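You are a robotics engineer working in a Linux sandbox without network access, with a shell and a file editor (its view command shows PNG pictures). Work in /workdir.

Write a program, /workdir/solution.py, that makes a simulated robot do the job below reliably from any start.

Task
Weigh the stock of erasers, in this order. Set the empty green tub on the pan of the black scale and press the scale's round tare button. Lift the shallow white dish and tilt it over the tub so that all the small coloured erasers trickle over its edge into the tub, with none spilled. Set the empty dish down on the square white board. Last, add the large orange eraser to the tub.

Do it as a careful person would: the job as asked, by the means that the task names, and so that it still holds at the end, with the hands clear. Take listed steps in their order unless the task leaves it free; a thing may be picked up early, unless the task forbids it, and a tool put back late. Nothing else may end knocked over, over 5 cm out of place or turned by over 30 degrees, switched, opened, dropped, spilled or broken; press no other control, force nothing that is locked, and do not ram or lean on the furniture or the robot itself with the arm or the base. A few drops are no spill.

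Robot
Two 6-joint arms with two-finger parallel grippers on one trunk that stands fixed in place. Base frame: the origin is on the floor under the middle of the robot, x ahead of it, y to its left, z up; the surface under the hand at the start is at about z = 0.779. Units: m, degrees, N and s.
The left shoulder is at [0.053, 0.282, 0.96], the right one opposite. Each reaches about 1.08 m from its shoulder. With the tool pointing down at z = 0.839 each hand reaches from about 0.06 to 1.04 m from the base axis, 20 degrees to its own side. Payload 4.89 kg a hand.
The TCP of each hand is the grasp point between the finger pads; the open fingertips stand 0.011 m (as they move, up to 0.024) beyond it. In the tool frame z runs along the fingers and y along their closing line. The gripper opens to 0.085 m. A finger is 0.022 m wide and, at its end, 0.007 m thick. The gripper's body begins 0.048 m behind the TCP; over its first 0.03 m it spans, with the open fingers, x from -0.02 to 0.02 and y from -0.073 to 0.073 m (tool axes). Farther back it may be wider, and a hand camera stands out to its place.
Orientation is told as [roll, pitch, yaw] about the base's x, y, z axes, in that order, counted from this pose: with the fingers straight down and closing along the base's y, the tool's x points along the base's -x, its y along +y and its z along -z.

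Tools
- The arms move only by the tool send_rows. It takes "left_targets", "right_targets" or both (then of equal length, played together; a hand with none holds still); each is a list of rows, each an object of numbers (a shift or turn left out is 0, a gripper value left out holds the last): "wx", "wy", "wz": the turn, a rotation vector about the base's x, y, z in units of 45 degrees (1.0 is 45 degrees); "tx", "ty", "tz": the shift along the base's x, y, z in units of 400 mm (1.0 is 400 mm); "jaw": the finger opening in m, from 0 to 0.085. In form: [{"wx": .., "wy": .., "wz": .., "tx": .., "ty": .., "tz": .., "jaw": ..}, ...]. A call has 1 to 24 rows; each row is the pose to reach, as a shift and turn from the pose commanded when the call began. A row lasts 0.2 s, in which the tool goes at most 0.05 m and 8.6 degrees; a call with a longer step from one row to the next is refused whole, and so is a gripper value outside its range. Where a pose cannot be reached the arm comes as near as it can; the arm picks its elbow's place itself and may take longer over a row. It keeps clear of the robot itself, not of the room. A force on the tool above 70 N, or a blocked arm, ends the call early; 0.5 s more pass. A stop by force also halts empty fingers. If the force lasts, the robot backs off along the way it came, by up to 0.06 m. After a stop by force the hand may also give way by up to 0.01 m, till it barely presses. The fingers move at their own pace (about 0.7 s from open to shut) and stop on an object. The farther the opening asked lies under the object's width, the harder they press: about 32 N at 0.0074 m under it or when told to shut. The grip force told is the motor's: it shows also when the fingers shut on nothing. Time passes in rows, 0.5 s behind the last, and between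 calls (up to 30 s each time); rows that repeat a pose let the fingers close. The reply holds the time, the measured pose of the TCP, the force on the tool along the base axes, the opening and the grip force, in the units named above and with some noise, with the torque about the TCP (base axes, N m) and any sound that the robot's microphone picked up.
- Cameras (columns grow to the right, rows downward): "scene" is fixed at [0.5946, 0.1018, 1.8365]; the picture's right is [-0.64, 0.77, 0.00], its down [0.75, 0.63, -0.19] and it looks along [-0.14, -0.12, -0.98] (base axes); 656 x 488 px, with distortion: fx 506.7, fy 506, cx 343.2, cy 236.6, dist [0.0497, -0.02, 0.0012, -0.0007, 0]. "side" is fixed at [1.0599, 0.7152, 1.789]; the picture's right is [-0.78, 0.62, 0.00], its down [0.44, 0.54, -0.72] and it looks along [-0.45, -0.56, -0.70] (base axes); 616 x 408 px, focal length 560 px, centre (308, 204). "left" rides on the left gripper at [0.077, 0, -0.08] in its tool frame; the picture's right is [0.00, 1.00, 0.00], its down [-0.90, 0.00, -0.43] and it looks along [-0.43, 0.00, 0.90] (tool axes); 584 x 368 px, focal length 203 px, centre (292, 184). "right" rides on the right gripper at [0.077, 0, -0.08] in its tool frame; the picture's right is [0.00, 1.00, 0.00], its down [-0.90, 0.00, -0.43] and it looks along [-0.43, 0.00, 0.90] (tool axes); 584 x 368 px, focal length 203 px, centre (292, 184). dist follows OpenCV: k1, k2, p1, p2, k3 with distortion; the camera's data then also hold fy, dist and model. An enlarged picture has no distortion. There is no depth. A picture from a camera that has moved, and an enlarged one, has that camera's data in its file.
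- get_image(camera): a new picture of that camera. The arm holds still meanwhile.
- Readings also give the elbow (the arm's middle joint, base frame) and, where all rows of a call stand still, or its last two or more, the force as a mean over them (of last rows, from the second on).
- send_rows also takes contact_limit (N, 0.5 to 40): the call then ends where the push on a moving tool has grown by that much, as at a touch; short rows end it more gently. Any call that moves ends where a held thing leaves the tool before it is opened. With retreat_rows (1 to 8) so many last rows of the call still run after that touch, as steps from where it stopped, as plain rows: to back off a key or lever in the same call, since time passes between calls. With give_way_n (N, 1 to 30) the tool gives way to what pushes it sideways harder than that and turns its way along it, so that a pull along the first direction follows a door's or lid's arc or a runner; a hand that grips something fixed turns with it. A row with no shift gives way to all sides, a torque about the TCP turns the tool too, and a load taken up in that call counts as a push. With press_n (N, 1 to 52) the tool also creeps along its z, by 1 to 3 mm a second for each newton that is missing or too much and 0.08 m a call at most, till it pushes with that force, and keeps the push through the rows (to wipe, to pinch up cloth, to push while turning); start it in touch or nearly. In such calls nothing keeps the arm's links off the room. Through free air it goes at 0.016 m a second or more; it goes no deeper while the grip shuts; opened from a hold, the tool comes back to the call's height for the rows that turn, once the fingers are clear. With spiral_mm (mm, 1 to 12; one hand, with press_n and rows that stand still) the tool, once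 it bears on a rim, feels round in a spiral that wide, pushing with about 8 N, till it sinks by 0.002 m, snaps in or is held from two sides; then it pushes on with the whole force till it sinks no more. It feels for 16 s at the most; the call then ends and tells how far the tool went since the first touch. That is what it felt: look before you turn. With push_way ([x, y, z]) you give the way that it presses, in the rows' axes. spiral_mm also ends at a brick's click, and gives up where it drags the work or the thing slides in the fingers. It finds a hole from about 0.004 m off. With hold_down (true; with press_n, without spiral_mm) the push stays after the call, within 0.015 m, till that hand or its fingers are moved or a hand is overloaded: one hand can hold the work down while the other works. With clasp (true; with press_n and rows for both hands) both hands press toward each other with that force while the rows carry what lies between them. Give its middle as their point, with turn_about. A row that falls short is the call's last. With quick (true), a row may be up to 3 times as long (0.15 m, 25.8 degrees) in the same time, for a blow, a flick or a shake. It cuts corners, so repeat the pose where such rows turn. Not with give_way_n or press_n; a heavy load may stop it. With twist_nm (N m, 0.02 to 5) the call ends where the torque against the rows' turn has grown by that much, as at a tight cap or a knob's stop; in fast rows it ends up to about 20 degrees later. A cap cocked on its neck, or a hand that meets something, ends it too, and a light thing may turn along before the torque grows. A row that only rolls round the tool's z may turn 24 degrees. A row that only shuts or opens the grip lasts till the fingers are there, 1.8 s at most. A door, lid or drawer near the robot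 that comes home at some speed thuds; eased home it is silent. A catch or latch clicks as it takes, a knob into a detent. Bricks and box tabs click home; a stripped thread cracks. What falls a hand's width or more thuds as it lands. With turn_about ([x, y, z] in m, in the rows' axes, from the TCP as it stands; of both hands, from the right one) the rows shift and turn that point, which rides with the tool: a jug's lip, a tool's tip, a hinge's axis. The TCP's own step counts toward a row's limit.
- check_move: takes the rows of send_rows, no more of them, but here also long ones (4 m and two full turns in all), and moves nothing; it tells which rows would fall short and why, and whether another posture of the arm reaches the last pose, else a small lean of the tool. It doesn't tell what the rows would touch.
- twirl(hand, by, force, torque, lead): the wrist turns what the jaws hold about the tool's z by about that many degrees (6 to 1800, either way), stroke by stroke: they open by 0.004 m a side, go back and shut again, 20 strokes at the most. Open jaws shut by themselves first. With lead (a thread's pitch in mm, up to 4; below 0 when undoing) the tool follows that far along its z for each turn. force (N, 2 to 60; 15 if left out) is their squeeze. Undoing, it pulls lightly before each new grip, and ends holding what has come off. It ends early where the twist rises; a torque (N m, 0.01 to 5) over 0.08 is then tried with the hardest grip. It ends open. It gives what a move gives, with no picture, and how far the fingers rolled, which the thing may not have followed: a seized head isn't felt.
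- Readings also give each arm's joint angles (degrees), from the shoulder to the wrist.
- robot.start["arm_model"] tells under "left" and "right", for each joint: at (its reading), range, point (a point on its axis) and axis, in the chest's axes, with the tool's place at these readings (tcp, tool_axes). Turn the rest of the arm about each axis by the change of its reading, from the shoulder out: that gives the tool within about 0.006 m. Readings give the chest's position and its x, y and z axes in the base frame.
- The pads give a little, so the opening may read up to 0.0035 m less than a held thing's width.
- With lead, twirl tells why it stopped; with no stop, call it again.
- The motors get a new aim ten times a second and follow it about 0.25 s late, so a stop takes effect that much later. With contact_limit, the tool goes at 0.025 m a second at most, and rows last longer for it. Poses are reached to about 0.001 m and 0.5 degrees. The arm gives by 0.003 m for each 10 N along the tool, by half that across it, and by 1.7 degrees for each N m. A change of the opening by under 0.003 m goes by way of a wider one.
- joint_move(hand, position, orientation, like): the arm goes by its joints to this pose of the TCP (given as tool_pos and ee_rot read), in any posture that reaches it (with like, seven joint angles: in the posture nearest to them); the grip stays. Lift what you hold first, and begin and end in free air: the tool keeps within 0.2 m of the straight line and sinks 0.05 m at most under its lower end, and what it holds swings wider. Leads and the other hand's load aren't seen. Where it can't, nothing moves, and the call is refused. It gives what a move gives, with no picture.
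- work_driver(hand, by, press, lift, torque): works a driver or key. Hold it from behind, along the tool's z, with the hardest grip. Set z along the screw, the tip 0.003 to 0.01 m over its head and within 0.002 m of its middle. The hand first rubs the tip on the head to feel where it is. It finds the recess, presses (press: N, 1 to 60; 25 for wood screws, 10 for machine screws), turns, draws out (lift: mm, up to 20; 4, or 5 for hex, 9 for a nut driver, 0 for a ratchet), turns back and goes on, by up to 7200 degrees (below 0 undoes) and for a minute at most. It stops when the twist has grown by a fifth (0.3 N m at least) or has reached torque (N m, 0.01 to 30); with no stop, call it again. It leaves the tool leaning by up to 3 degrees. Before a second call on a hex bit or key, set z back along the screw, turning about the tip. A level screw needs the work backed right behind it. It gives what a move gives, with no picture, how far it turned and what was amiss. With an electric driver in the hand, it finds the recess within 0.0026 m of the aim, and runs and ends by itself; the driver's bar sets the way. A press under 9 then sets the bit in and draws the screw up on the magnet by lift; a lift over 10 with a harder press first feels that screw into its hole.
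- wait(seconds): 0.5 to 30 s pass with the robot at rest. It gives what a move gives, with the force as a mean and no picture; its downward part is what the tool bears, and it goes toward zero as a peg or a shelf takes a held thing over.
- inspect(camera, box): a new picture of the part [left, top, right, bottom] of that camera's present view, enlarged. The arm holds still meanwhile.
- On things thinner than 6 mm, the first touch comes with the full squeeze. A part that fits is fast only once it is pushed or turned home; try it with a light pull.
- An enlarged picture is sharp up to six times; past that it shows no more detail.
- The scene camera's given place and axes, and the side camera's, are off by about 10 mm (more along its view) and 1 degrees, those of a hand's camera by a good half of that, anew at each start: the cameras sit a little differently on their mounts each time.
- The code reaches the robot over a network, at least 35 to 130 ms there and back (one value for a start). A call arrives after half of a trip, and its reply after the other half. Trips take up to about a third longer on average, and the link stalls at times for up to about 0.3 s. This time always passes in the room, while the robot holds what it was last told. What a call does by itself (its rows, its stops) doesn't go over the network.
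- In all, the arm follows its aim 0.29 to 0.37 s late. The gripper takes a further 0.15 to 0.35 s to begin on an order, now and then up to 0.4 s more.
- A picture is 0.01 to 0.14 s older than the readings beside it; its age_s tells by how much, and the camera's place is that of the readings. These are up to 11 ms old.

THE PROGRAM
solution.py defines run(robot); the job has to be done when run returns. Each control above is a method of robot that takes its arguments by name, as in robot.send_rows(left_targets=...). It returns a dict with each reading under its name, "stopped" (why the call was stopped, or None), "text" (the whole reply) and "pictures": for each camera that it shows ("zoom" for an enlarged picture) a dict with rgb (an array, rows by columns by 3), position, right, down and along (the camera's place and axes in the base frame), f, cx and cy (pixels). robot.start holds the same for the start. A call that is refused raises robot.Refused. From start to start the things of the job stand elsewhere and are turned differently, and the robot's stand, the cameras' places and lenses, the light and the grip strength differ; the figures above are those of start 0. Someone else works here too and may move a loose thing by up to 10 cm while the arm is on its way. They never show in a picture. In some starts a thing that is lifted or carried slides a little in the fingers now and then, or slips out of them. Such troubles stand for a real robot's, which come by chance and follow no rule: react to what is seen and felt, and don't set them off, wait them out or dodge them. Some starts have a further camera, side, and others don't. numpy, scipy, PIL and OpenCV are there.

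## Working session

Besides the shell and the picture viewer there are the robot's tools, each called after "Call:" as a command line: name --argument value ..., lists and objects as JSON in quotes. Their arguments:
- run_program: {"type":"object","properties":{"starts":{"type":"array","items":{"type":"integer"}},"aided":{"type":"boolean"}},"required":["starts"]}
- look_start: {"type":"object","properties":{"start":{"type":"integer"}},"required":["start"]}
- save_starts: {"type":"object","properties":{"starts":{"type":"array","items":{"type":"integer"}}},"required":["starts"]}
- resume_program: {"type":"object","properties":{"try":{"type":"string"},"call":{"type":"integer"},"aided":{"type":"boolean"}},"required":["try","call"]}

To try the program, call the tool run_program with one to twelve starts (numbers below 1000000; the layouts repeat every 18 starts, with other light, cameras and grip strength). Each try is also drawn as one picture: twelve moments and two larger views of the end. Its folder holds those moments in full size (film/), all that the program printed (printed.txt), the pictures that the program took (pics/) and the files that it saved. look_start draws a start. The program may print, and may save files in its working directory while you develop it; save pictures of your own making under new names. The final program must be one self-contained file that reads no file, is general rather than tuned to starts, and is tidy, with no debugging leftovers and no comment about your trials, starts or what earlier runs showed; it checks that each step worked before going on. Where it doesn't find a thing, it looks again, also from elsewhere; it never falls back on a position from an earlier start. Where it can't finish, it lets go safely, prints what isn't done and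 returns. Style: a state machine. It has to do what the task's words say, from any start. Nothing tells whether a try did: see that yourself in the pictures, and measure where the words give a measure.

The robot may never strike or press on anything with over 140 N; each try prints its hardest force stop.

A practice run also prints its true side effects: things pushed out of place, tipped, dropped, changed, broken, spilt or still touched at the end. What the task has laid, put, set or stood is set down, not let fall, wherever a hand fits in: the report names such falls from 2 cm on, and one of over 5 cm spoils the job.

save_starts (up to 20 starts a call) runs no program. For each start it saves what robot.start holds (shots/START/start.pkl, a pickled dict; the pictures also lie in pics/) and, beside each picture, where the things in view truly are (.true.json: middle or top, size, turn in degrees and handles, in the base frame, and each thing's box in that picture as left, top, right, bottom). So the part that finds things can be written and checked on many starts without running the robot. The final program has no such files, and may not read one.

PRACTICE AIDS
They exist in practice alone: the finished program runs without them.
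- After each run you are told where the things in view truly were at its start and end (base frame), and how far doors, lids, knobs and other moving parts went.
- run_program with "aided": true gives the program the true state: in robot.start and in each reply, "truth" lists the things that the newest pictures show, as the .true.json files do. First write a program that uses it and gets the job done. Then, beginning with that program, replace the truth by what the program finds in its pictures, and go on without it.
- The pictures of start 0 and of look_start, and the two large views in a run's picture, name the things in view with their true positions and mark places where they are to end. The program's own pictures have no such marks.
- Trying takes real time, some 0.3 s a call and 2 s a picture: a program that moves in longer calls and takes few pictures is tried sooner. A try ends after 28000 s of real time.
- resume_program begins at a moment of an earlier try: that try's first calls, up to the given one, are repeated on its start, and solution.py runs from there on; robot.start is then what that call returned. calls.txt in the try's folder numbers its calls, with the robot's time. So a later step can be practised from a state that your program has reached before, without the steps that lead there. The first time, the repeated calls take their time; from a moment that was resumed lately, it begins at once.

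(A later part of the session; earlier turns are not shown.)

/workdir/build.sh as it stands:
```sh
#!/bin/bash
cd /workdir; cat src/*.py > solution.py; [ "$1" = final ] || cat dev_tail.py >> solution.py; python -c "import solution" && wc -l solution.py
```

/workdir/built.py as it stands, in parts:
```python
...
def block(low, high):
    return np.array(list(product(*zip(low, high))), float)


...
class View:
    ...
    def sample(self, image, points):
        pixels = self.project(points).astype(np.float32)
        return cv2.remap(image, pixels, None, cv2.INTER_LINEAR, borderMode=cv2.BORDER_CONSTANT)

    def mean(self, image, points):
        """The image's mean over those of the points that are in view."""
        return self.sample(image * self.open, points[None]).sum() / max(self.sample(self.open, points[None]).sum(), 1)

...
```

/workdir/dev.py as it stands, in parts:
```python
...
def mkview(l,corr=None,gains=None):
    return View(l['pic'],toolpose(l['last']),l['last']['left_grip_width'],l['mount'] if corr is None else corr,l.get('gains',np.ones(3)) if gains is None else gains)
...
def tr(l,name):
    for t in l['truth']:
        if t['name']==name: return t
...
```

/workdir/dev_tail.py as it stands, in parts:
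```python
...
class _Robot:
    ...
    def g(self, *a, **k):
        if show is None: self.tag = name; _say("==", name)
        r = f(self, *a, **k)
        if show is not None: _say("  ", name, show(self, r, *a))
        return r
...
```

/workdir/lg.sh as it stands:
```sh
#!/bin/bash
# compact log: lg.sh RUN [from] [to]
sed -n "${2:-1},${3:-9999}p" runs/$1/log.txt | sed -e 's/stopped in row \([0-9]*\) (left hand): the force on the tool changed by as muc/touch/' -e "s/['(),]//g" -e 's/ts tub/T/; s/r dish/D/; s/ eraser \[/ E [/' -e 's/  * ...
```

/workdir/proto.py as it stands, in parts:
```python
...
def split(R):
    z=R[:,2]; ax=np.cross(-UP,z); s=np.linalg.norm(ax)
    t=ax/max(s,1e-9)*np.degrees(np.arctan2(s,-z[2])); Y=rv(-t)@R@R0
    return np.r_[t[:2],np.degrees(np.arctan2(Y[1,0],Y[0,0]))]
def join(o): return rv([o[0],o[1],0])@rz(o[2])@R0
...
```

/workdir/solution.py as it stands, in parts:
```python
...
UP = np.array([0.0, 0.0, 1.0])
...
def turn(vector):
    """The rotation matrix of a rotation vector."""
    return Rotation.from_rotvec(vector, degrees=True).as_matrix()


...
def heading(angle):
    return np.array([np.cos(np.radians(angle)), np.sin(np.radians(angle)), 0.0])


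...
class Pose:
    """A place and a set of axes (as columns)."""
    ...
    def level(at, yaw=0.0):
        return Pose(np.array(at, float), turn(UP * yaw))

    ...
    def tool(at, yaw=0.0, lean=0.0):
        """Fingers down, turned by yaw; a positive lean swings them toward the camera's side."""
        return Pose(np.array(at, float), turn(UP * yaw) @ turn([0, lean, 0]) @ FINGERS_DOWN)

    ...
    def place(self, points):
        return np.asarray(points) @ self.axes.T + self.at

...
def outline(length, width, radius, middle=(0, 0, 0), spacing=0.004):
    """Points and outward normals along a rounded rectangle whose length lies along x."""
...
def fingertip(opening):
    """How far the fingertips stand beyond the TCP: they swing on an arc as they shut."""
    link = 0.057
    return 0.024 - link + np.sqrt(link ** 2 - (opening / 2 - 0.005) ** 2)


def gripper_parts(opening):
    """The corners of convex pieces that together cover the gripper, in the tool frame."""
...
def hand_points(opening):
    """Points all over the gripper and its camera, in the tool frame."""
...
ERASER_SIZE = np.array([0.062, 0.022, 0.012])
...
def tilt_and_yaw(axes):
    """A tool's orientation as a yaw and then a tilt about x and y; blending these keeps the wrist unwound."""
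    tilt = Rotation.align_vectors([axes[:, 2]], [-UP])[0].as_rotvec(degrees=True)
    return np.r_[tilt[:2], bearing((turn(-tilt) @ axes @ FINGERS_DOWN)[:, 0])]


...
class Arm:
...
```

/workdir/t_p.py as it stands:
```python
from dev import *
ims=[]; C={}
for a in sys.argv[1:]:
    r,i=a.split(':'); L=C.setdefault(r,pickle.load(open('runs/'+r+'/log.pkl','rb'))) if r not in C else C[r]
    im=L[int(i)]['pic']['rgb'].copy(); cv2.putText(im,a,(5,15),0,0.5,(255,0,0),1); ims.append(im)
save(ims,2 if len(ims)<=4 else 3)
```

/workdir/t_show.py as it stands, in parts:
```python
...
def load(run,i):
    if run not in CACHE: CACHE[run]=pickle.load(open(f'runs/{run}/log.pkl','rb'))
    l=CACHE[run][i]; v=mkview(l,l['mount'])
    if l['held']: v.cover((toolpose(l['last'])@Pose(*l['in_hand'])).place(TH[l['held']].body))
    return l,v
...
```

View /workdir/v/a.png

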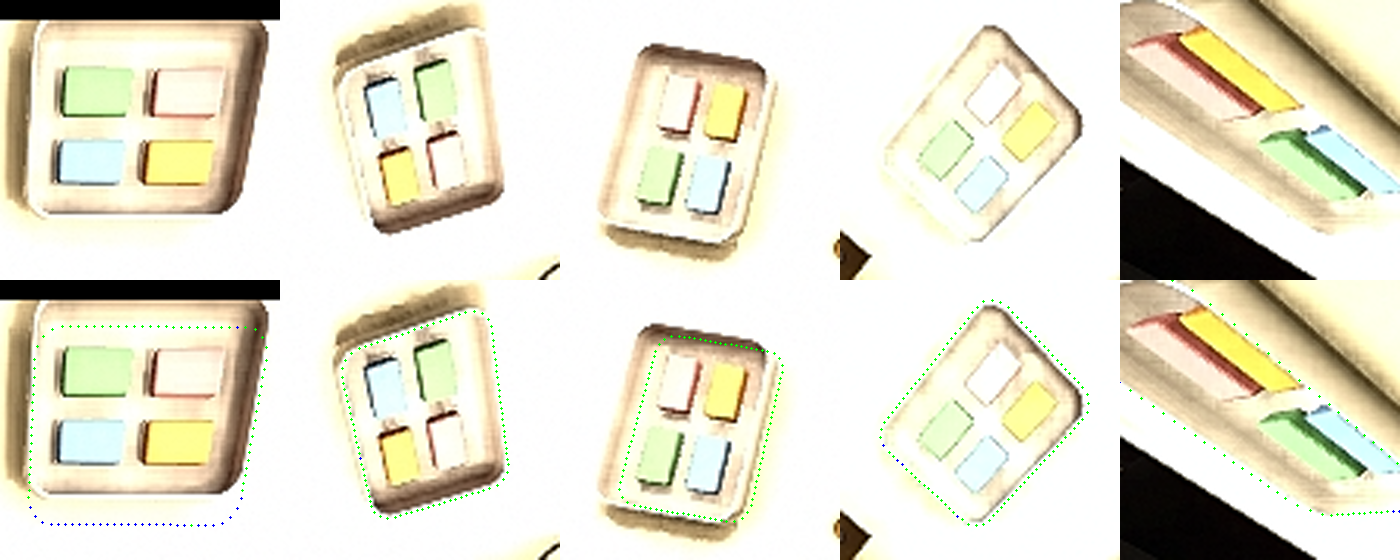

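```bash
cd /workdir && cat > /tmp/t2.py <<'E'
import sys; sys.path.insert(0,'/workdir')
from dev import *
for r in ('019_start402','013_start25','019_start405'):
    L=pickle.load(open('runs/'+r+'/log.pkl','rb')); print(r)
    for i,l in list(enumerate(L))[:22]:
        rgb=l['pic']['rgb']/255; g=rgb@[0.3,0.59,0.11]; lin=g**2.2
        v=mkview(l,L[7]['mount'],np.ones(3)); t=tr(l,'eraser dish'); d=None
        if t and not l['held']:
            pts=np.array(t['centre'])+[0.014,-0.02,0.003]+block((-0.003,-0.006,0),(0.003,0.006,0))
            d=np.round(v.sample(v.rgb,pts[None]).mean(1)[0],2)
        print(i,l['tag'][:6],'mean %.2f lin %.2f logmean %.2f clip %.2f'%(g.mean(),lin.mean(),np.exp(np.log(g+0.01).mean()),(rgb.min(2)>0.97).mean()),d) if (r.endswith('402') or i in(0,1,4,11,15,16,17,18)) else 0
E
python /tmp/t2.py
```

```text
019_start402
0 survey mean 0.60 lin 0.49 logmean 0.42 clip 0.25 [0.89 1.   1.  ]
1 survey mean 0.55 lin 0.44 logmean 0.37 clip 0.26 [0.92 1.   1.  ]
2 survey mean 0.49 lin 0.40 logmean 0.25 clip 0.11 [0. 0. 0.]
3 survey mean 0.46 lin 0.36 logmean 0.29 clip 0.15 [0.88 1.   1.  ]
4 survey mean 0.55 lin 0.45 logmean 0.39 clip 0.27 [0.92 1.   1.  ]
5 survey mean 0.42 lin 0.31 logmean 0.27 clip 0.10 [0.85 1.   1.  ]
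6 survey mean 0.47 lin 0.35 logmean 0.30 clip 0.19 [0. 0. 0.]
7 place_ mean 0.43 lin 0.33 logmean 0.24 clip 0.13 [0. 0. 0.]
8 place_ mean 0.52 lin 0.41 logmean 0.31 clip 0.20 None
9 place_ mean 0.41 lin 0.29 logmean 0.25 clip 0.01 None
10 place_ mean 0.46 lin 0.34 logmean 0.28 clip 0.10 [0.85 1.   1.  ]
11 tare mean 0.70 lin 0.61 logmean 0.54 clip 0.32 [0.75 0.94 1.  ]
12 tare mean 0.71 lin 0.62 logmean 0.55 clip 0.34 [0.77 0.95 1.  ]
13 tare mean 0.58 lin 0.47 logmean 0.40 clip 0.19 [0. 0. 0.]
14 take_d mean 0.44 lin 0.33 logmean 0.29 clip 0.20 [0. 0. 0.]
15 take_d mean 0.46 lin 0.34 logmean 0.30 clip 0.22 [0. 0. 0.]
16 take_d mean 0.51 lin 0.41 logmean 0.31 clip 0.18 [0. 0. 0.]
17 take_d mean 0.50 lin 0.40 logmean 0.32 clip 0.26 [0.93 1.   1.  ]
18 take_d mean 0.41 lin 0.29 logmean 0.27 clip 0.17 [0. 0. 0.]
19 return mean 0.52 lin 0.43 logmean 0.32 clip 0.20 [0. 0. 0.]
20 return mean 0.49 lin 0.40 logmean 0.31 clip 0.23 [0.89 1.   1.  ]
21 return mean 0.40 lin 0.28 logmean 0.25 clip 0.15 [0. 0. 0.]
013_start25
0 survey mean 0.56 lin 0.45 logmean 0.39 clip 0.01 [0.71 0.87 0.99]
1 survey mean 0.48 lin 0.37 logmean 0.31 clip 0.02 [0.71 0.86 0.98]
4 survey mean 0.47 lin 0.36 logmean 0.29 clip 0.00 [0.68 0.83 0.94]
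11 tare mean 0.64 lin 0.52 logmean 0.47 clip 0.00 [0.63 0.77 0.88]
15 take_d mean 0.48 lin 0.36 logmean 0.32 clip 0.00 [0.7  0.85 0.97]
16 take_d mean 0.51 lin 0.39 logmean 0.36 clip 0.04 None
17 pour mean 0.49 lin 0.37 logmean 0.35 clip 0.00 None
18 pour mean 0.59 lin 0.47 logmean 0.43 clip 0.00 None
019_start405
0 survey mean 0.39 lin 0.22 logmean 0.24 clip 0.00 [0.47 0.59 0.7 ]
1 survey mean 0.33 lin 0.18 logmean 0.19 clip 0.00 [0.47 0.59 0.69]
4 survey mean 0.34 lin 0.20 logmean 0.20 clip 0.00 [0.47 0.59 0.7 ]
11 tare mean 0.47 lin 0.28 logmean 0.32 clip 0.00 [0.44 0.56 0.67]
15 take_d mean 0.36 lin 0.21 logmean 0.22 clip 0.00 [0.49 0.61 0.72]
16 take_d mean 0.37 lin 0.22 logmean 0.24 clip 0.00 None
17 pour mean 0.33 lin 0.18 logmean 0.21 clip 0.00 None
18 pour mean 0.41 lin 0.24 logmean 0.27 clip 0.00 None
```

```bash
cd /workdir && cat > t_bright.py <<'E'
import pickle,glob,numpy as np,cv2
rows=[]
for f in glob.glob('shots/*/start.pkl'):
    s=pickle.load(open(f,'rb')); rgb=s['pictures']['left']['rgb']/255
    g=rgb.mean(2); p=rgb[g>np.percentile(g,85)].mean(0)
    lap=cv2.Laplacian(g,cv2.CV_64F); 
    rows.append((int(f.split('/')[1]),np.percentile(g,75),(rgb.min(2)>0.97).mean(),p[0]/p[1],p[2]/p[1],np.median(np.abs(lap))*100,np.percentile(np.abs(lap),99)/np.percentile(g,90)))
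R=np.array(rows); print(len(R))
for k,n in ((1,'p75'),(2,'clip'),(3,'r/g'),(4,'b/g'),(5,'noise'),(6,'sharp')):
    o=R[np.argsort(R[:,k])]; print(n,'low',[(int(r[0]),round(r[k],2).item()) for r in o[:4]],'median',round(np.median(R[:,k]),2),'high',[(int(r[0]),round(r[k],2).item()) for r in o[-6:]])
E
python t_bright.py; ./lg.sh 019_start408 1 400 | sed 's/T \[[^;]*;//; s/D \[[^;]*;//' | sed -n '/add_eraser/,$p' | grep -v area | head -32;  ./lg.sh 019_start410 1 400 | sed 's/T \[[^;]*;//; s/D \[[^;]*;//' | sed -n '/add_eraser/,$p' | grep -v area | head -36
```

```text
98
p75 low [(248, 0.62), (205, 0.62), (3, 0.62), (219, 0.63)] median 0.73 high [(17, 0.84), (102, 0.88), (234, 0.88), (240, 0.88), (204, 0.89), (25, 0.94)]
clip low [(219, 0.0), (3, 0.0), (248, 0.0), (251, 0.0)] median 0.0 high [(2, 0.0), (233, 0.0), (234, 0.0), (4, 0.0), (11, 0.0), (25, 0.01)]
r/g low [(200, 0.99), (25, 1.0), (234, 1.0), (240, 1.0)] median 1.06 high [(222, 1.11), (232, 1.11), (245, 1.11), (251, 1.12), (202, 1.15), (250, 1.15)]
b/g low [(232, 0.77), (115, 0.79), (219, 0.79), (226, 0.8)] median 0.85 high [(233, 0.89), (11, 0.9), (105, 0.9), (118, 0.91), (259, 0.92), (25, 0.92)]
noise low [(5, 0.92), (15, 0.92), (222, 0.92), (202, 0.92)] median 1.18 high [(210, 1.31), (217, 1.31), (230, 1.31), (241, 1.31), (245, 1.31), (233, 1.44)]
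sharp low [(15, 0.18), (202, 0.19), (216, 0.19), (222, 0.19)] median 0.44 high [(113, 1.08), (210, 1.11), (255, 1.12), (230, 1.13), (1, 1.19), (241, 1.23)]
 151.0 == add_eraser
 153.2 pic 28   E [0.905 0.223 0.766] y-102.0 t0;
 153.2 spot large E [0.9056 0.2233 0.7723] y-103 t0
 153.2 choose_grip large eraser 14 2 [10.0 -2.0 -103.0]
 158.7 pic 29   E [0.905 0.223 0.766] y-102.0 t0;
 158.7 spot large E [0.9055 0.2241 0.7723] y-102 t0
 172.4 free_hand "Droppedthe fingers are 0.0001 apart so the large eraser is not held right"
 172.4 == check_tub
 178.1 pic 30   E [0.906 0.166 0.766] y-104.0 t0;
 178.1 spot tub [0.758 0.2312 0.8333] y83 t0
 181.4 pic 31   E [0.906 0.166 0.766] y-104.0 t0;
 186.1 pic 32   E [0.906 0.166 0.766] y-104.0 t0;
 186.1 == add_eraser
 189.3 pic 33   E [0.906 0.166 0.766] y-104.0 t0;
 189.3 spot large E [0.9059 0.1669 0.7723] y-103 t0
 189.3 choose_grip large eraser 14 0 [-19.0 5.0 -103.0]
 195.0 pic 34   E [0.906 0.166 0.766] y-104.0 t0;
 195.0 spot large E [0.9064 0.1673 0.7723] y-104 t0
 206.1 pic 35   E [0.906 0.166 0.786] y-104.0 t0;
 206.1 gauge [0.9061 0.1666 0.7936] y-104 t0 slide [0.0 0.0 0.0] [0.0 0.0 0.0] 0.0218
 212.7 pic 36   E [0.759 0.231 0.864] y-7.0 t1;
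 212.7 gauge [0.7591 0.231 0.8686] y-7 t1 slide [-0.0 0.0 2.0] [0.0 0.0 0.0] 0.0218
 212.7 follow_tub True [0.758 0.2312 0.8333] y83 t0
 223.0 == check_tub
 226.7 pic 37   E [0.758 0.231 0.797] y-7.0 t0;
 226.7 spot tub [0.7581 0.2311 0.8333] y83 t0
 226.7 == check_dish
 230.5 pic 38   E [0.758 0.231 0.797] y-7.0 t0;
 230.5 spot dish [0.739 -0.1227 0.8055] y27 t0
 232.6 free_hand None
 232.6 scale [0.7404 0.2302 0.7783] y-0 t0 board [0.7112 -0.0503 0.7855] y1 t0 visits {POUR: 2 CHECK_TUB: 3 ADD_ERASER: 2}
 155.2 == add_eraser
 157.7 pic 28   E [0.933 0.166 0.766] y170.0 t0;
 157.7 spot large E [0.932 0.166 0.7723] y170 t0
 157.7 check left hand would fall short: row 3 row 3: joint 3 at its end 1 is at the shoulder; short by 0.003 m and 6.0 degrees; another posture of the arm reaches the la
 157.7 check left hand would fall short: row 3 row 3: joint 3 at its end 1 is at the shoulder; short by 0.005 m and 14.0 degrees; another posture of the arm reaches the l
 157.7 check left hand would fall short: row 3 row 3: joint 3 at its end 1 is at the shoulder; short by 0.005 m and 11.0 degrees; another posture of the arm reaches the l
 157.7 choose_grip large eraser 14 7 [-3.0 -20.0 -10.0]
 161.4 pic 29   E [0.933 0.166 0.766] y170.0 t0;
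 161.4 spot large E [0.9315 0.1661 0.7723] y170 t0
 163.6 stop touch [] [0.9264 0.1666 0.8239] [-0.3 0.5 1.1]
 169.5 free_hand "Setbackthe fingers met something on the way down to the large eraser"
 169.5 == check_tub
 171.9 pic 30   E [1.017 0.124 0.766] y164.0 t0;
 171.9 spot tub [0.7573 0.2304 0.8333] y83 t0
 175.3 pic 31   E [1.017 0.124 0.766] y164.0 t0;
 180.0 pic 32   E [1.017 0.124 0.766] y164.0 t0;
 180.0 == add_eraser
 183.3 pic 33   E [1.017 0.124 0.766] y164.0 t0;
 183.3 spot large eraser None
 188.1 pic 34   E [1.017 0.124 0.766] y164.0 t0;
 188.1 spot large eraser None
 194.1 pic 35   E [1.017 0.124 0.766] y164.0 t0;
 194.1 spot large eraser None
 198.3 pic 36   E [1.017 0.124 0.766] y164.0 t0;
 198.3 spot large eraser None
 202.8 pic 37   E [1.017 0.124 0.766] y164.0 t0;
 202.8 spot large eraser None
 207.8 pic 38   E [1.017 0.124 0.766] y164.0 t0;
 207.8 spot large eraser None
 207.8 check left hand would fall short: row 2 3 row 2: joint 3 at its end 1 is at the shoulder; short by 0.024 m and 5.0 degrees; no clear posture reaches the last pose
 211.3 free_hand "Setbackthe large eraser is nowhere to be seen"
 211.3 == check_tub
 215.3 pic 39   E [1.017 0.124 0.766] y164.0 t0;
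 215.3 spot tub [0.7574 0.2302 0.8333] y83 t0
 218.7 pic 40   E [1.017 0.124 0.766] y164.0 t0;
 223.3 pic 41   E [1.017 0.124 0.766] y164.0 t0;
```

```bash
cd /workdir && python t_p.py 019_start408:28 019_start408:29 019_start408:33 019_start408:34 019_start408:35 019_start408:37; cp v/a.png v/b.png; python t_p.py 019_start410:28 019_start410:29 019_start410:33 019_start410:34 019_start410:35 019_start410:36
```

```text
(no output)
```

View /workdir/v/b.png

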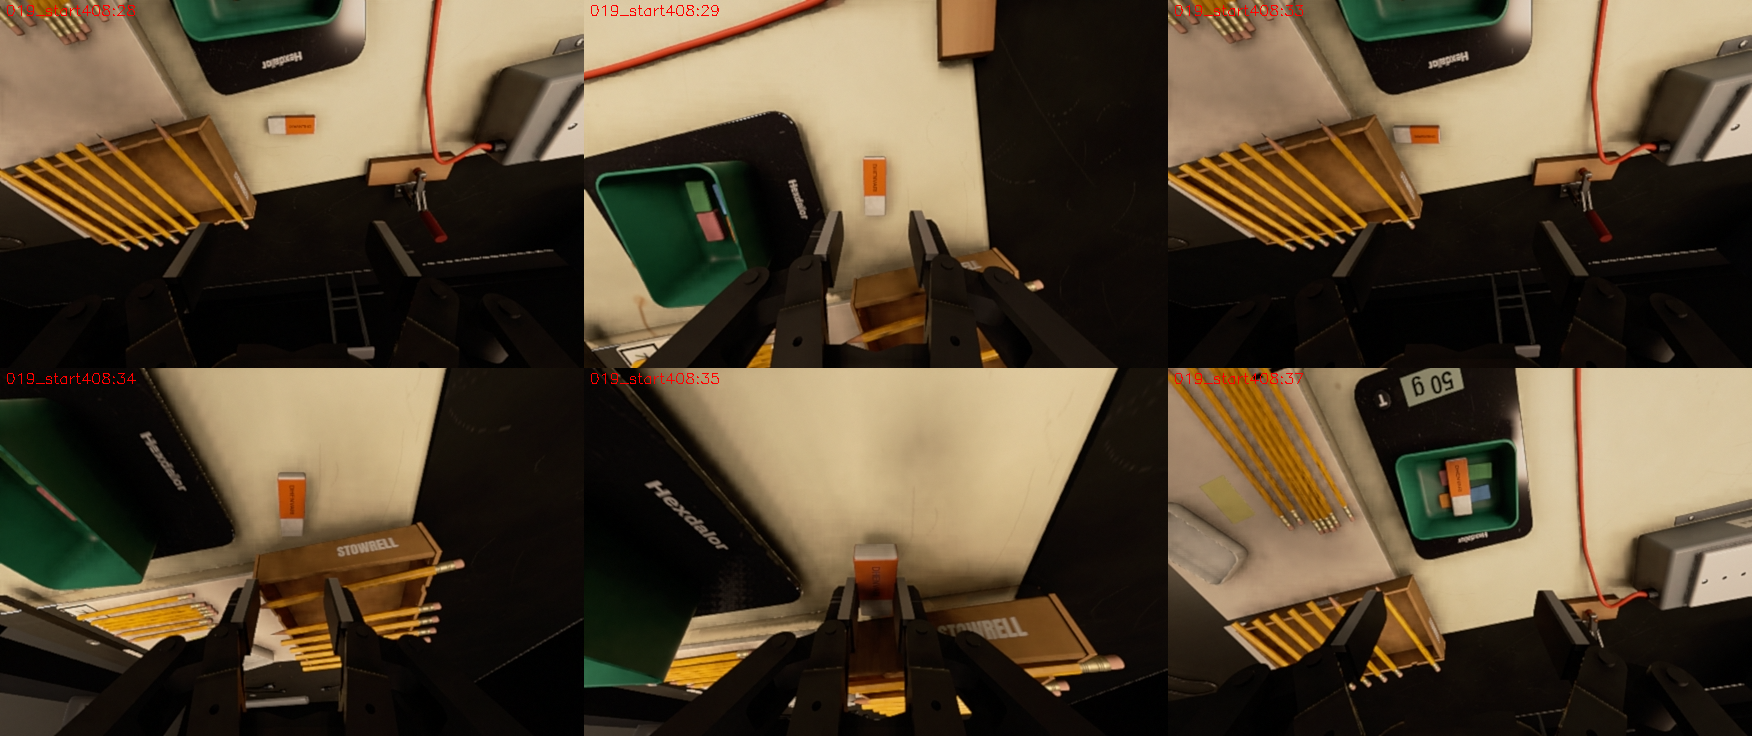

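View /workdir/v/a.png

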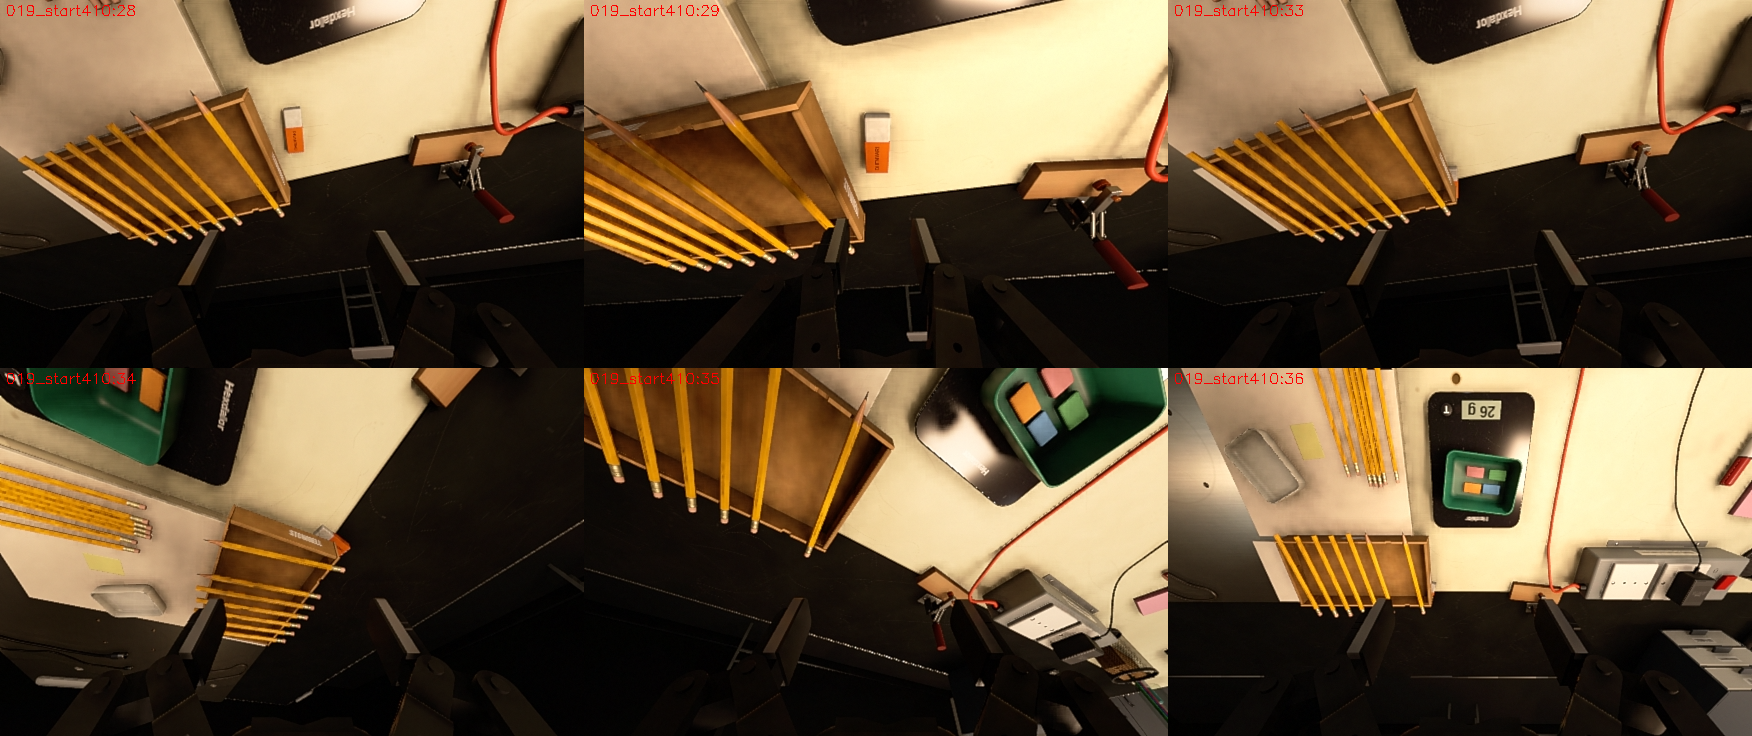

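```bash
cd /workdir && python - <<'E'
import pickle,numpy as np
L=pickle.load(open('runs/019_start408/log.pkl','rb'))
for i,l in enumerate(L):
    p=sorted([(t['centre'][1],t['centre'][0],t['centre'][2]) for t in l['truth'] if 'pencil' in t['name'] and t['centre'][0]>0.8])
    if p and (i<10 or i in(14,24,25,26,27,28,33,34,35,36,37,38)): print(i,l['tag'][:8],' '.join('%.3f/%.2f/%.3f'%x for x in p))
print({t['name']:(t['centre'],t.get('size'),t.get('yaw')) for l in L for t in l['truth'] if 'tray' in t['name'] or 'clamp' in t['name'] or 'shelf' in t['name']})
print(sorted({t['name'] for l in L for t in l['truth']}))
E
python t_p.py 019_start408:2 019_start408:7 019_start408:14 019_start408:38
```

```text
9 place_tu 0.106/0.94/0.820
27 check_tu 0.039/0.94/0.820 0.106/0.94/0.820
28 add_eras 0.007/0.94/0.820 0.039/0.94/0.820 0.106/0.94/0.820
33 add_eras 0.007/0.94/0.820 0.039/0.94/0.820 0.106/0.94/0.820
34 add_eras -0.024/0.95/0.820 -0.004/0.94/0.802 0.007/0.94/0.820 0.039/0.94/0.820 0.106/0.94/0.820
35 add_eras -0.025/0.95/0.823 -0.004/0.94/0.806 0.006/0.94/0.824 0.038/0.94/0.825 0.105/0.94/0.826
37 check_tu 0.037/0.94/0.820 0.105/0.94/0.820
{'clamp lever': ([1.052, 0.388, 0.817], None, None), 'pencil tray': ([0.939, -0.004, 0.806], [0.279, 0.15, 0.035], -89.0)}
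['clamp lever', 'eraser', 'eraser dish', 'kitchen scale', 'kitchen scale pan', 'kitchen scale tare button', 'pencil tray', 'sharpened pencil', 'small barrel plug', 'small block eraser', 'small parts tub', 'square work board', 'steel ruler', 'sticky note', 'unsharpened pencil', 'wooden stop block']
```

View /workdir/runs/019_start408/film.png

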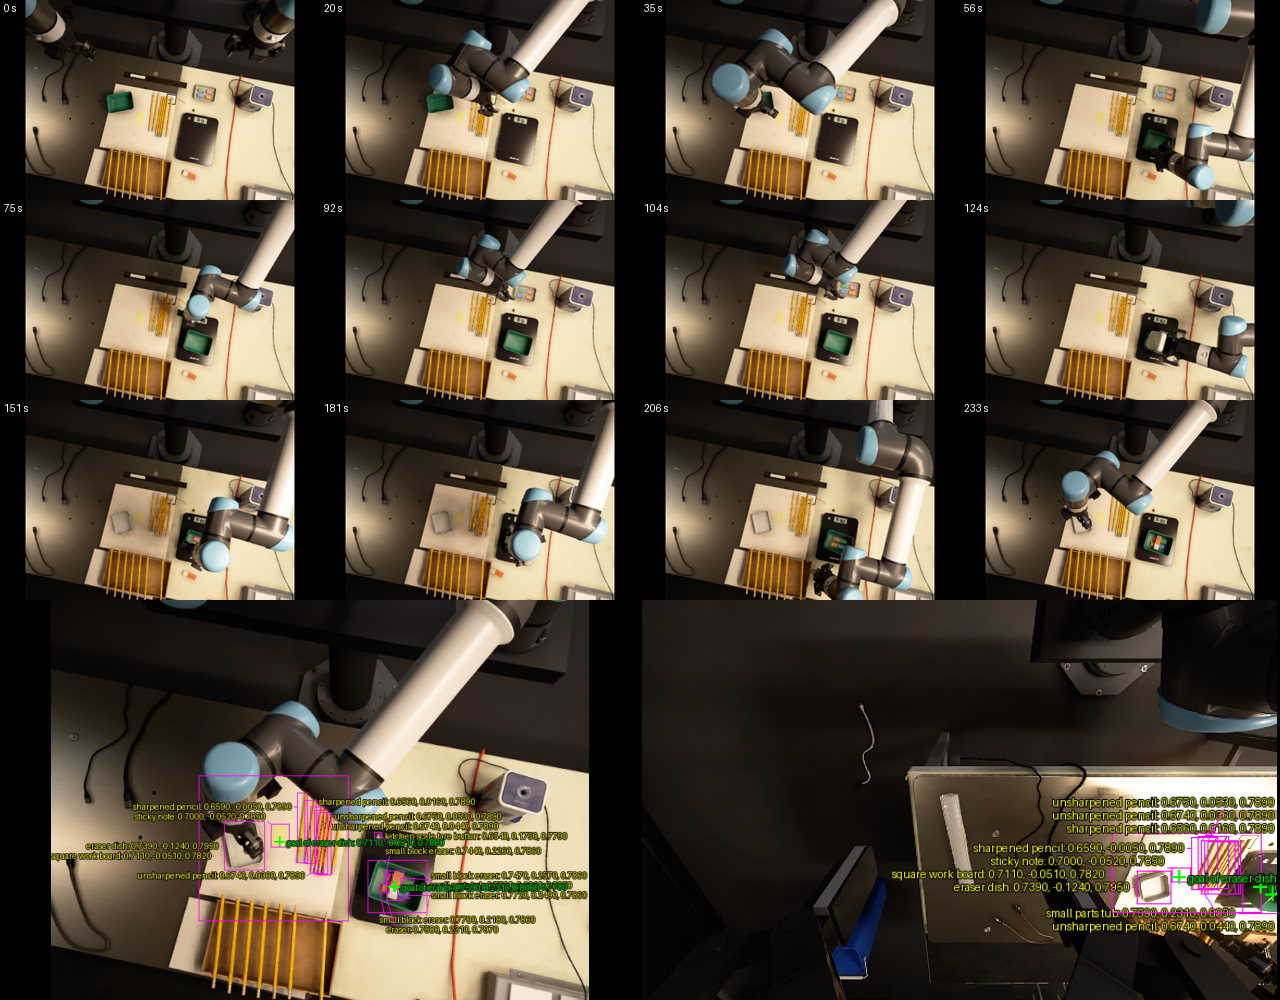

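```bash
cd /workdir && cat > t_moves.py <<'E'
import pickle,numpy as np,glob
geo={}; n=0
for r in sorted(glob.glob('runs/*/log.pkl')):
    try: L=pickle.load(open(r,'rb'))
    except Exception: continue
    if not L or not isinstance(L[0],dict) or 'tag' not in L[0]: continue
    n+=1
    sc=next((t['centre'] for l in L for t in l['truth'] if t['name']=='kitchen scale'),None)
    if sc is None: continue
    off=np.array(sc)-[0.64,0.18,0.769]
    for l in L:
        for t in l['truth']:
            if t['name'] in('pencil tray','wooden stop block','clamp lever','square work board') or 'pencil' not in t['name'] and t.get('centre',[0])[0]-off[0]>0.74 and 'eraser' not in t['name']: geo.setdefault(t['name'],(np.round(t['centre']-off,3).tolist(),t.get('size'),t.get('yaw')))
    for name in ('eraser','small parts tub','eraser dish'):
        prev=None
        for l in L:
            if l.get('held'): prev=None; continue
            t=next((t for t in l['truth'] if t['name']==name),None)
            if t is None: continue
            if prev is not None and np.linalg.norm(np.subtract(t['centre'],prev['centre']))>0.02 and abs(t['centre'][2]-prev['centre'][2])<0.003:
                print(r[5:-8],name,np.round(prev['centre']-off,3)[:2],prev['yaw'],'->',np.round(t['centre']-off,3)[:2],t['yaw'],'d %.3f'%np.linalg.norm(np.subtract(t['centre'],prev['centre'])),'off',np.round(off[:2],2))
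            prev=t
print(n,'runs')
for k,v in geo.items(): print(k,v)
S=[]
for f in glob.glob('shots/*/pics/*scene.true.json'):
    import json; T=json.load(open(f)); T=T if isinstance(T,list) else T.get('things',T)
    d={t['name']:t for t in T}
    if 'eraser' in d and 'kitchen scale pan' in d:
        p=d['kitchen scale pan']; off=np.array(p.get('top') or p.get('centre'))-[0.658,0.18,0.778]; S.append((*np.round(d['eraser']['centre']-off,3)[:2],d['eraser']['yaw'],*np.round(off[:2],2)))
for s in sorted(set(S)): print([float(x) for x in s],end=' ')
E
python t_moves.py; sed -n 1,40p kin.py
```

```text
004_start0 eraser [0.797 0.153] -51.0 -> [0.657 0.181] -14.0 d 0.143 off [0. 0.]
004_start0 small parts tub [ 0.512 -0.165] 53.0 -> [0.658 0.181] 75.0 d 0.376 off [0. 0.]
004_start1 eraser [0.845 0.173] 30.0 -> [0.658 0.182] 71.0 d 0.187 off [ 0.   -0.05]
004_start1 small parts tub [ 0.604 -0.145] -2.0 -> [0.655 0.182] 71.0 d 0.331 off [ 0.   -0.05]
004_start1 eraser dish [0.636 0.123] -110.0 -> [0.645 0.148] 147.0 d 0.027 off [ 0.   -0.05]
004_start1 eraser dish [0.645 0.148] 147.0 -> [0.652 0.17 ] 72.0 d 0.023 off [ 0.   -0.05]
004_start10 eraser [0.795 0.229] 88.0 -> [0.659 0.181] 77.0 d 0.144 off [0.1 0. ]
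004_start10 small parts tub [ 0.664 -0.183] -95.0 -> [0.659 0.182] -102.0 d 0.365 off [0.1 0. ]
004_start10 eraser dish [0.643 0.121] -103.0 -> [0.65  0.144] 16.0 d 0.024 off [0.1 0. ]
004_start10 eraser dish [0.65  0.144] 16.0 -> [0.655 0.169] 78.0 d 0.026 off [0.1 0. ]
004_start14 small parts tub [ 0.552 -0.202] -33.0 -> [0.659 0.183] -98.0 d 0.400 off [0.1  0.05]
004_start14 eraser dish [0.42 0.18] -90.0 -> [0.651 0.103] -98.0 d 0.244 off [0.1  0.05]
004_start14 eraser dish [0.656 0.141] 17.0 -> [0.659 0.169] 81.0 d 0.028 off [0.1  0.05]
004_start15 eraser [0.857 0.207] -97.0 -> [0.611 0.195] -106.0 d 0.246 off [ 0.1  -0.05]
004_start15 small parts tub [ 0.62  -0.199] -48.0 -> [0.659 0.178] -105.0 d 0.379 off [ 0.1  -0.05]
004_start15 small parts tub [0.659 0.179] -106.0 -> [0.612 0.195] -106.0 d 0.050 off [ 0.1  -0.05]
004_start5 eraser [0.844 0.141] 2.0 -> [0.657 0.181] -12.0 d 0.191 off [0.1 0. ]
004_start5 eraser dish [0.645 0.12 ] -103.0 -> [0.649 0.143] -56.0 d 0.023 off [0.1 0. ]
004_start5 eraser dish [0.649 0.143] -56.0 -> [0.655 0.168] 78.0 d 0.026 off [0.1 0. ]
008_start3 small parts tub [ 0.605 -0.194] 0.0 -> [ 0.674 -0.192] 1.0 d 0.069 off [0. 0.]
009_start26 small parts tub [0.656 0.181] -102.0 -> [0.601 0.194] -102.0 d 0.057 off [0.05 0.  ]
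013_start232 eraser [0.878 0.182] 69.0 -> [0.82  0.215] 69.0 d 0.067 off [ 0.   -0.05]
014_start202 eraser [0.81  0.128] 6.0 -> [0.835 0.076] 9.0 d 0.058 off [0.05 0.  ]
014_start306 eraser [0.797 0.152] -51.0 -> [0.876 0.121] -48.0 d 0.085 off [0. 0.]
014_start316 small parts tub [ 0.665 -0.185] -95.0 -> [ 0.693 -0.133] -95.0 d 0.059 off [0.1 0. ]
014_start318 eraser [0.805 0.173] -102.0 -> [0.891 0.135] -103.0 d 0.094 off [0.1  0.05]
014_start323 eraser [0.859 0.15 ] 33.0 -> [0.849 0.214] 26.0 d 0.065 off [0. 0.]
019_start406 eraser [0.795 0.23 ] 88.0 -> [0.78  0.162] 88.0 d 0.070 off [0.1 0. ]
019_start408 eraser [0.805 0.173] -102.0 -> [0.806 0.116] -104.0 d 0.057 off [0.1  0.05]
019_start410 eraser [0.833 0.116] 170.0 -> [0.917 0.074] 164.0 d 0.094 off [0.1  0.05]
60 runs
square work board ([0.611, -0.101, 0.782], [0.305, 0.305, 0.006], -89.0)
pencil tray ([0.839, -0.053, 0.802], [0.279, 0.15, 0.035], -89.0)
wooden stop block ([0.914, 0.329, 0.768], [0.118, 0.042, 0.016], -97.0)
clamp lever ([0.952, 0.338, 0.817], None, None)
narrow work board ([0.855, -0.119, 0.782], [0.305, 0.152, 0.006], -91.0)
sharpener adapter ([0.845, 0.585, 0.836], [0.042, 0.062, 0.051], -90.0)
[0.795, 0.23, 88.0, 0.1, 0.0] [0.797, 0.152, -51.0, 0.0, 0.0] [0.805, 0.173, -102.0, 0.1, 0.05] [0.808, 0.222, -13.0, 0.0, 0.0] [0.81, 0.128, 6.0, 0.05, 0.0] [0.832, 0.23, -100.0, 0.05, 0.0] [0.833, 0.116, 170.0, 0.1, 0.05] [0.84, 0.272, -43.0, 0.1, 0.0] [0.843, 0.226, -86.0, 0.05, 0.0] [0.844, 0.14, 2.0, 0.1, 0.0] [0.846, 0.174, 30.0, 0.0, -0.05] [0.848, 0.275, -97.0, 0.05, 0.0] [0.852, 0.221, -77.0, 0.0, 0.0] [0.857, 0.207, -97.0, 0.1, -0.05] [0.859, 0.15, 33.0, 0.0, 0.0] [0.862, 0.203, 24.0, 0.0, -0.05] [0.865, 0.218, -62.0, 0.05, -0.05] [0.878, 0.182, 69.0, 0.0, -0.05] import numpy as np
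from scipy.spatial.transform import Rotation as Rot
R0=np.diag([-1.,1,-1])
def axrot(axis,deg):
    a=np.asarray(axis,float); a=a/np.linalg.norm(a); t=np.radians(deg)
    K=np.array([[0,-a[2],a[1]],[a[2],0,-a[0]],[-a[1],a[0],0]])
    return np.eye(3)+np.sin(t)*K+(1-np.cos(t))*K@K
class Arm:
    def __init__(s,start,hand):
        m=start['arm_model'][hand]; J=[0,1,3,4,5,6]; c=np.array(start['chest position'])
        s.q0=np.array(m['at'])[J]; s.range=np.array(m['range'])[J]
        s.pt=np.array(m['point'])[J]+c; s.ax=np.array(m['axis'])[J]
        s.tcp=np.array(m['tcp'])+c; s.R=np.array(m['tool_axes']).T
    def fk(s,q):
        R=np.eye(3); t=np.zeros(3); pts=[];axs=[]
        for p,a,d in zip(s.pt,s.ax,q-s.q0):
            pts.append(R@p+t); axs.append(R@a)
            Q=axrot(a,d); t=t+R@(p-Q@p); R=R@Q
        return R@s.tcp+t,R@s.R,np.array(pts),np.array(axs)
    def ik(s,p,R,q):
        q=np.array(q,float)
        for i in range(60):
            p1,R1,pts,axs=s.fk(q)
            e=np.r_[p-p1,0.3*Rot.from_matrix(R@R1.T).as_rotvec()]
            if np.linalg.norm(e)<2e-4: return q
            Jm=np.r_[np.cross(axs,p1-pts).T,0.3*axs.T]
            dq=np.degrees(Jm.T@np.linalg.solve(Jm@Jm.T+1e-5*np.eye(6),e))
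            q+=dq*min(1,15/np.abs(dq).max())
        return None
```

```bash
cd /workdir && cat > t_mc.py <<'E'
import sys,pickle,numpy as np,kin
from solution import *
from multiprocessing import Pool
K=kin.Arm(pickle.load(open('shots/0/start.pkl','rb')),'left')
LAY=[[0.795,0.23,88,.1,0],[0.797,0.152,-51,0,0],[0.805,0.173,-102,.1,.05],[0.808,0.222,-13,0,0],[0.81,0.128,6,.05,0],[0.832,0.23,-100,.05,0],[0.833,0.116,170,.1,.05],[0.84,0.272,-43,.1,0],[0.843,0.226,-86,.05,0],[0.844,0.14,2,.1,0],[0.846,0.174,30,0,-.05],[0.848,0.275,-97,.05,0],[0.852,0.221,-77,0,0],[0.857,0.207,-97,.1,-.05],[0.859,0.15,33,0,0],[0.862,0.203,24,0,-.05],[0.865,0.218,-62,.05,-.05],[0.878,0.182,69,0,-.05]]
BOX={'tray':([0.764,-0.19,0.785],[0.914,0.0865,0.82]),'pencil':([0.745,0.05,0.816],[0.935,0.06,0.824]),'scale':([0.53,0.096,0.76],[0.75,0.264,0.778]),'tub':([0.607,0.118,0.778],[0.709,0.242,0.833]),
 'board':([0.459,-0.25,0.76],[0.764,0.052,0.785]),'plate':([0.76,-0.27,0.76],[0.93,0.04,0.785]),'block':([0.89,0.27,0.76],[0.94,0.39,0.776]),'clamp':([0.905,0.32,0.76],[1.0,0.355,0.83]),'socket':([0.81,0.43,0.76],[0.91,0.7,0.83]),'cable':([0.5,0.325,0.76],[0.87,0.335,0.768])}
def gap(P,names=BOX):
    best=(9,None)
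    for n in names:
        lo,hi=BOX[n]; d=np.maximum(lo-P,P-hi); s=(np.linalg.norm(np.maximum(d,0),axis=1)+np.minimum(d.max(1),0)).min()
        if s<best[0]: best=(s,n)
    return best
def family():
    for q,lean,roll,shift,slack in product(range(4),(-35,-20,-5,10,25,40),(0,-10,10),(0,-0.009,0.009,-0.02,0.02),(0.018,0.01)):
        along=q%2
        if along and (roll or abs(shift)>0.01) or not along and abs(shift)==0.009: continue
        w=ERASER_SIZE[1-along]; op=w+slack
        h=Pose.tool([0,0,0],90*q,lean); h=Pose(h.at,turn(heading(90*q)*roll)@h.axes)
        pads=h.place(np.r_[gripper_parts(w)[0],gripper_parts(w)[3]]); low=min(pads[:,2].min(),h.place(np.r_[gripper_parts(op)[0],gripper_parts(op)[3]])[:,2].min())
        tip=h.place([0,0,fingertip(w)-0.004]); side=heading(90*q+90)
        h=h+heading(90*q)*(0.012*np.sin(np.radians(lean))+shift)-side*(tip@side)+UP*(0.0025-ERASER_SIZE[2]-low)
        yield dict(q=q,lean=lean,roll=roll,shift=shift,slack=slack,hand=h,op=op)
F=list(family()); HP={g['op']:hand_points(g['op']) for g in F}
from functools import lru_cache
def reach(h):
    y=tilt_and_yaw(h.axes)[2]
    q=K.ik(h.at,h.axes,[K.q0[0]+10,55,60,115,90,K.q0[5]+10+y]); return q is not None and abs(q[2])>8
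def sample(i):
    rng=np.random.default_rng(i); x,y,yaw,ox,oy=LAY[i%18]
    while True:
        p=Pose.level(np.array([x,y,0.772])+(i>=18)*heading(rng.uniform(0,360))*rng.uniform(0.05,0.1),yaw+rng.uniform(-7,7)*(i>=18))
        body=p.place(np.concatenate([outline(0.062,0.022,0.001)[0]-UP*z for z in (0,0.011)]))
        if gap(body)[0]>0.002 and p.at[0]<0.93: break
    res=[]
    for g in F:
        h=p@g['hand']; c=gap(h.place(HP[g['op']]))[0]
        yw=tilt_and_yaw(h.axes)[2]
        res.append((c,yw,c>-0.009 and reach(h+[ox,oy,0])))
    return p.at[:2],p.yaw,(ox,oy),np.array(res)
if __name__=='__main__':
    R=Pool(2).map(sample,range(18*13)); pickle.dump((R,[{k:v for k,v in g.items() if k!='hand'} for g in F]),open('v/mc.pkl','wb'))
E
./build.sh final; time python t_mc.py; cat > t_mc2.py <<'E'
import pickle,numpy as np
R,F=pickle.load(open('v/mc.pkl','rb'))
def ev(name,f,tw=150):
    k=np.array([bool(f(g)) for g in F]); B=[]
    for at,yaw,off,r in R:
        ok=k&(r[:,2]>0)&(np.abs(r[:,1]+15)<tw); B.append(r[ok,0].max() if ok.any() else -1)
    B=np.array(B); print('%-34s n=%3d home>=3mm %2d/18  moved: >=6mm %.2f >=3mm %.2f >=0 %.2f >=-8 %.2f'%(name,k.sum(),(B[:18]>=.003).sum(),*[(B[18:]>=t).mean() for t in(.006,.003,0,-.008)])); return B
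base=lambda g:g['lean'] in(-20,-5,10) and not g['roll'] and not g['shift'] and g['slack']>0.015
ev('now',base)
ev('+slack',lambda g:g['lean'] in(-20,-5,10) and not g['roll'] and not g['shift'])
ev('+roll',lambda g:g['lean'] in(-20,-5,10) and not g['shift'] and g['slack']>0.015)
ev('+shift',lambda g:g['lean'] in(-20,-5,10) and not g['roll'] and g['slack']>0.015)
ev('+lean',lambda g: not g['roll'] and not g['shift'] and g['slack']>0.015)
ev('+shift+lean',lambda g: not g['roll'] and g['slack']>0.015)
ev('+shift+slack',lambda g:g['lean'] in(-20,-5,10) and not g['roll'])
ev('+shift+slack+roll',lambda g:g['lean'] in(-20,-5,10))
ev('+shift+slack+lean35',lambda g:g['lean'] in(-35,-20,-5,10) and not g['roll'])
ev('all lean<=10',lambda g:g['lean']<=10)
B=ev('all',lambda g:1); ev('all any twist',lambda g:1,999)
for b,(at,yaw,off,r) in zip(B,R):
    if b<0.003: print(np.round(at,3),round(yaw),off,round(b*1000),end=' | ')
E
python t_mc2.py
```

```text
1357 solution.pyTraceback (most recent call last):
  File "/workdir/t_mc.py", line 24, in <module>
    F=list(family()); HP={g['op']:hand_points(g['op']) for g in F}
  File "/workdir/t_mc.py", line 22, in family
    h=h+heading(90*q)*(0.012*np.sin(np.radians(lean))+shift)-side*(tip@side)+UP*(0.0025-ERASER_SIZE[2]-low)
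      ~~~~~~~~~~~~~~~~~~~~~~~~~~~~~~~~~~~~~~~~~~~~~~~~~~~~~~^~~~~~~~~~~~~~~~
TypeError: unsupported operand type(s) for -: 'Pose' and 'float'

real	0m0.478s
user	0m0.610s
sys	0m0.061s
Traceback (most recent call last):
  File "/workdir/t_mc2.py", line 2, in <module>
    R,F=pickle.load(open('v/mc.pkl','rb'))
                    ~~~~^^^^^^^^^^^^^^^^^
FileNotFoundError: [Errno 2] No such file or directory: 'v/mc.pkl'
```

```bash
cd /workdir && sed -i 's/h=h+heading(90\*q)\*(0.012\*np.sin(np.radians(lean))+shift)-side\*(tip@side)+UP\*(0.0025-ERASER_SIZE\[2\]-low)/h=h+(heading(90*q)*(0.012*np.sin(np.radians(lean))+shift)-side*(tip@side)+UP*(0.0025-ERASER_SIZE[2]-low))/' t_mc.py && export OMP_NUM_THREADS=1 OPENBLAS_NUM_THREADS=1 && time python t_mc.py && python t_mc2.py
```

```text
now                                n= 12 home>=3mm 18/18  moved: >=6mm 0.73 >=3mm 0.78 >=0 0.80 >=-8 0.87
+slack                             n= 24 home>=3mm 18/18  moved: >=6mm 0.75 >=3mm 0.78 >=0 0.81 >=-8 0.87
+roll                              n= 24 home>=3mm 18/18  moved: >=6mm 0.78 >=3mm 0.82 >=0 0.84 >=-8 0.90
+shift                             n= 36 home>=3mm 18/18  moved: >=6mm 0.80 >=3mm 0.80 >=0 0.82 >=-8 0.92
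+lean                              n= 24 home>=3mm 18/18  moved: >=6mm 0.75 >=3mm 0.79 >=0 0.81 >=-8 0.88
+shift+lean                        n= 72 home>=3mm 18/18  moved: >=6mm 0.80 >=3mm 0.81 >=0 0.84 >=-8 0.94
+shift+slack                       n= 72 home>=3mm 18/18  moved: >=6mm 0.80 >=3mm 0.81 >=0 0.83 >=-8 0.92
+shift+slack+roll                  n=144 home>=3mm 18/18  moved: >=6mm 0.85 >=3mm 0.87 >=0 0.88 >=-8 0.96
+shift+slack+lean35                n= 96 home>=3mm 18/18  moved: >=6mm 0.80 >=3mm 0.82 >=0 0.84 >=-8 0.94
all lean<=10                       n=192 home>=3mm 18/18  moved: >=6mm 0.86 >=3mm 0.87 >=0 0.89 >=-8 0.97
all                                n=288 home>=3mm 18/18  moved: >=6mm 0.86 >=3mm 0.87 >=0 0.89 >=-8 0.97
all any twist                      n=288 home>=3mm 18/18  moved: >=6mm 0.86 >=3mm 0.87 >=0 0.89 >=-8 0.97
[0.865 0.054] 0 (0.05, 0) -1000 | [0.823 0.078] -3 (0.1, 0) -4 | [0.815 0.064] 177 (0.1, 0.05) -1000 | [0.873 0.07 ] 6 (0.1, 0) -8 | [0.79 0.08] 36 (0, 0) -1 | [0.8   0.075] 3 (0.05, 0) -2 | [0.928 0.227] -98 (0.1, -0.05) -2 | [0.766 0.142] 87 (0.1, 0) -5 | [0.924 0.126] 3 (0.1, 0) -4 | [0.887 0.105] 27 (0, -0.05) 1 | [0.904 0.078] 29 (0, 0) -3 | [0.825 0.059] 169 (0.1, 0.05) -1000 | [0.885 0.099] 3 (0.1, 0) -1000 | [0.886 0.098] 31 (0, 0) -6 | [0.819 0.08 ] 36 (0, 0) -1000 | [0.849 0.081] 8 (0.05, 0) -4 | [0.929 0.119] 174 (0.1, 0.05) -3 | [0.915 0.109] -3 (0.1, 0) -8 | [0.787 0.101] 40 (0, 0) 3 | [0.798 0.071] 9 (0.05, 0) -3 | [0.815 0.075] -52 (0, 0) -1000 | [0.921 0.08 ] 30 (0, 0) 1 | [0.785 0.068] 5 (0.05, 0) -6 | [0.851 0.085] -48 (0, 0) -7 | [0.856 0.091] 12 (0.05, 0) 0 | [0.787 0.097] 9 (0.1, 0) 0 | [0.806 0.099] 36 (0, -0.05) 0 | [0.927 0.142] -104 (0.1, -0.05) -3 | 
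real	4m17.092s
user	8m17.301s
sys	0m0.149s
```

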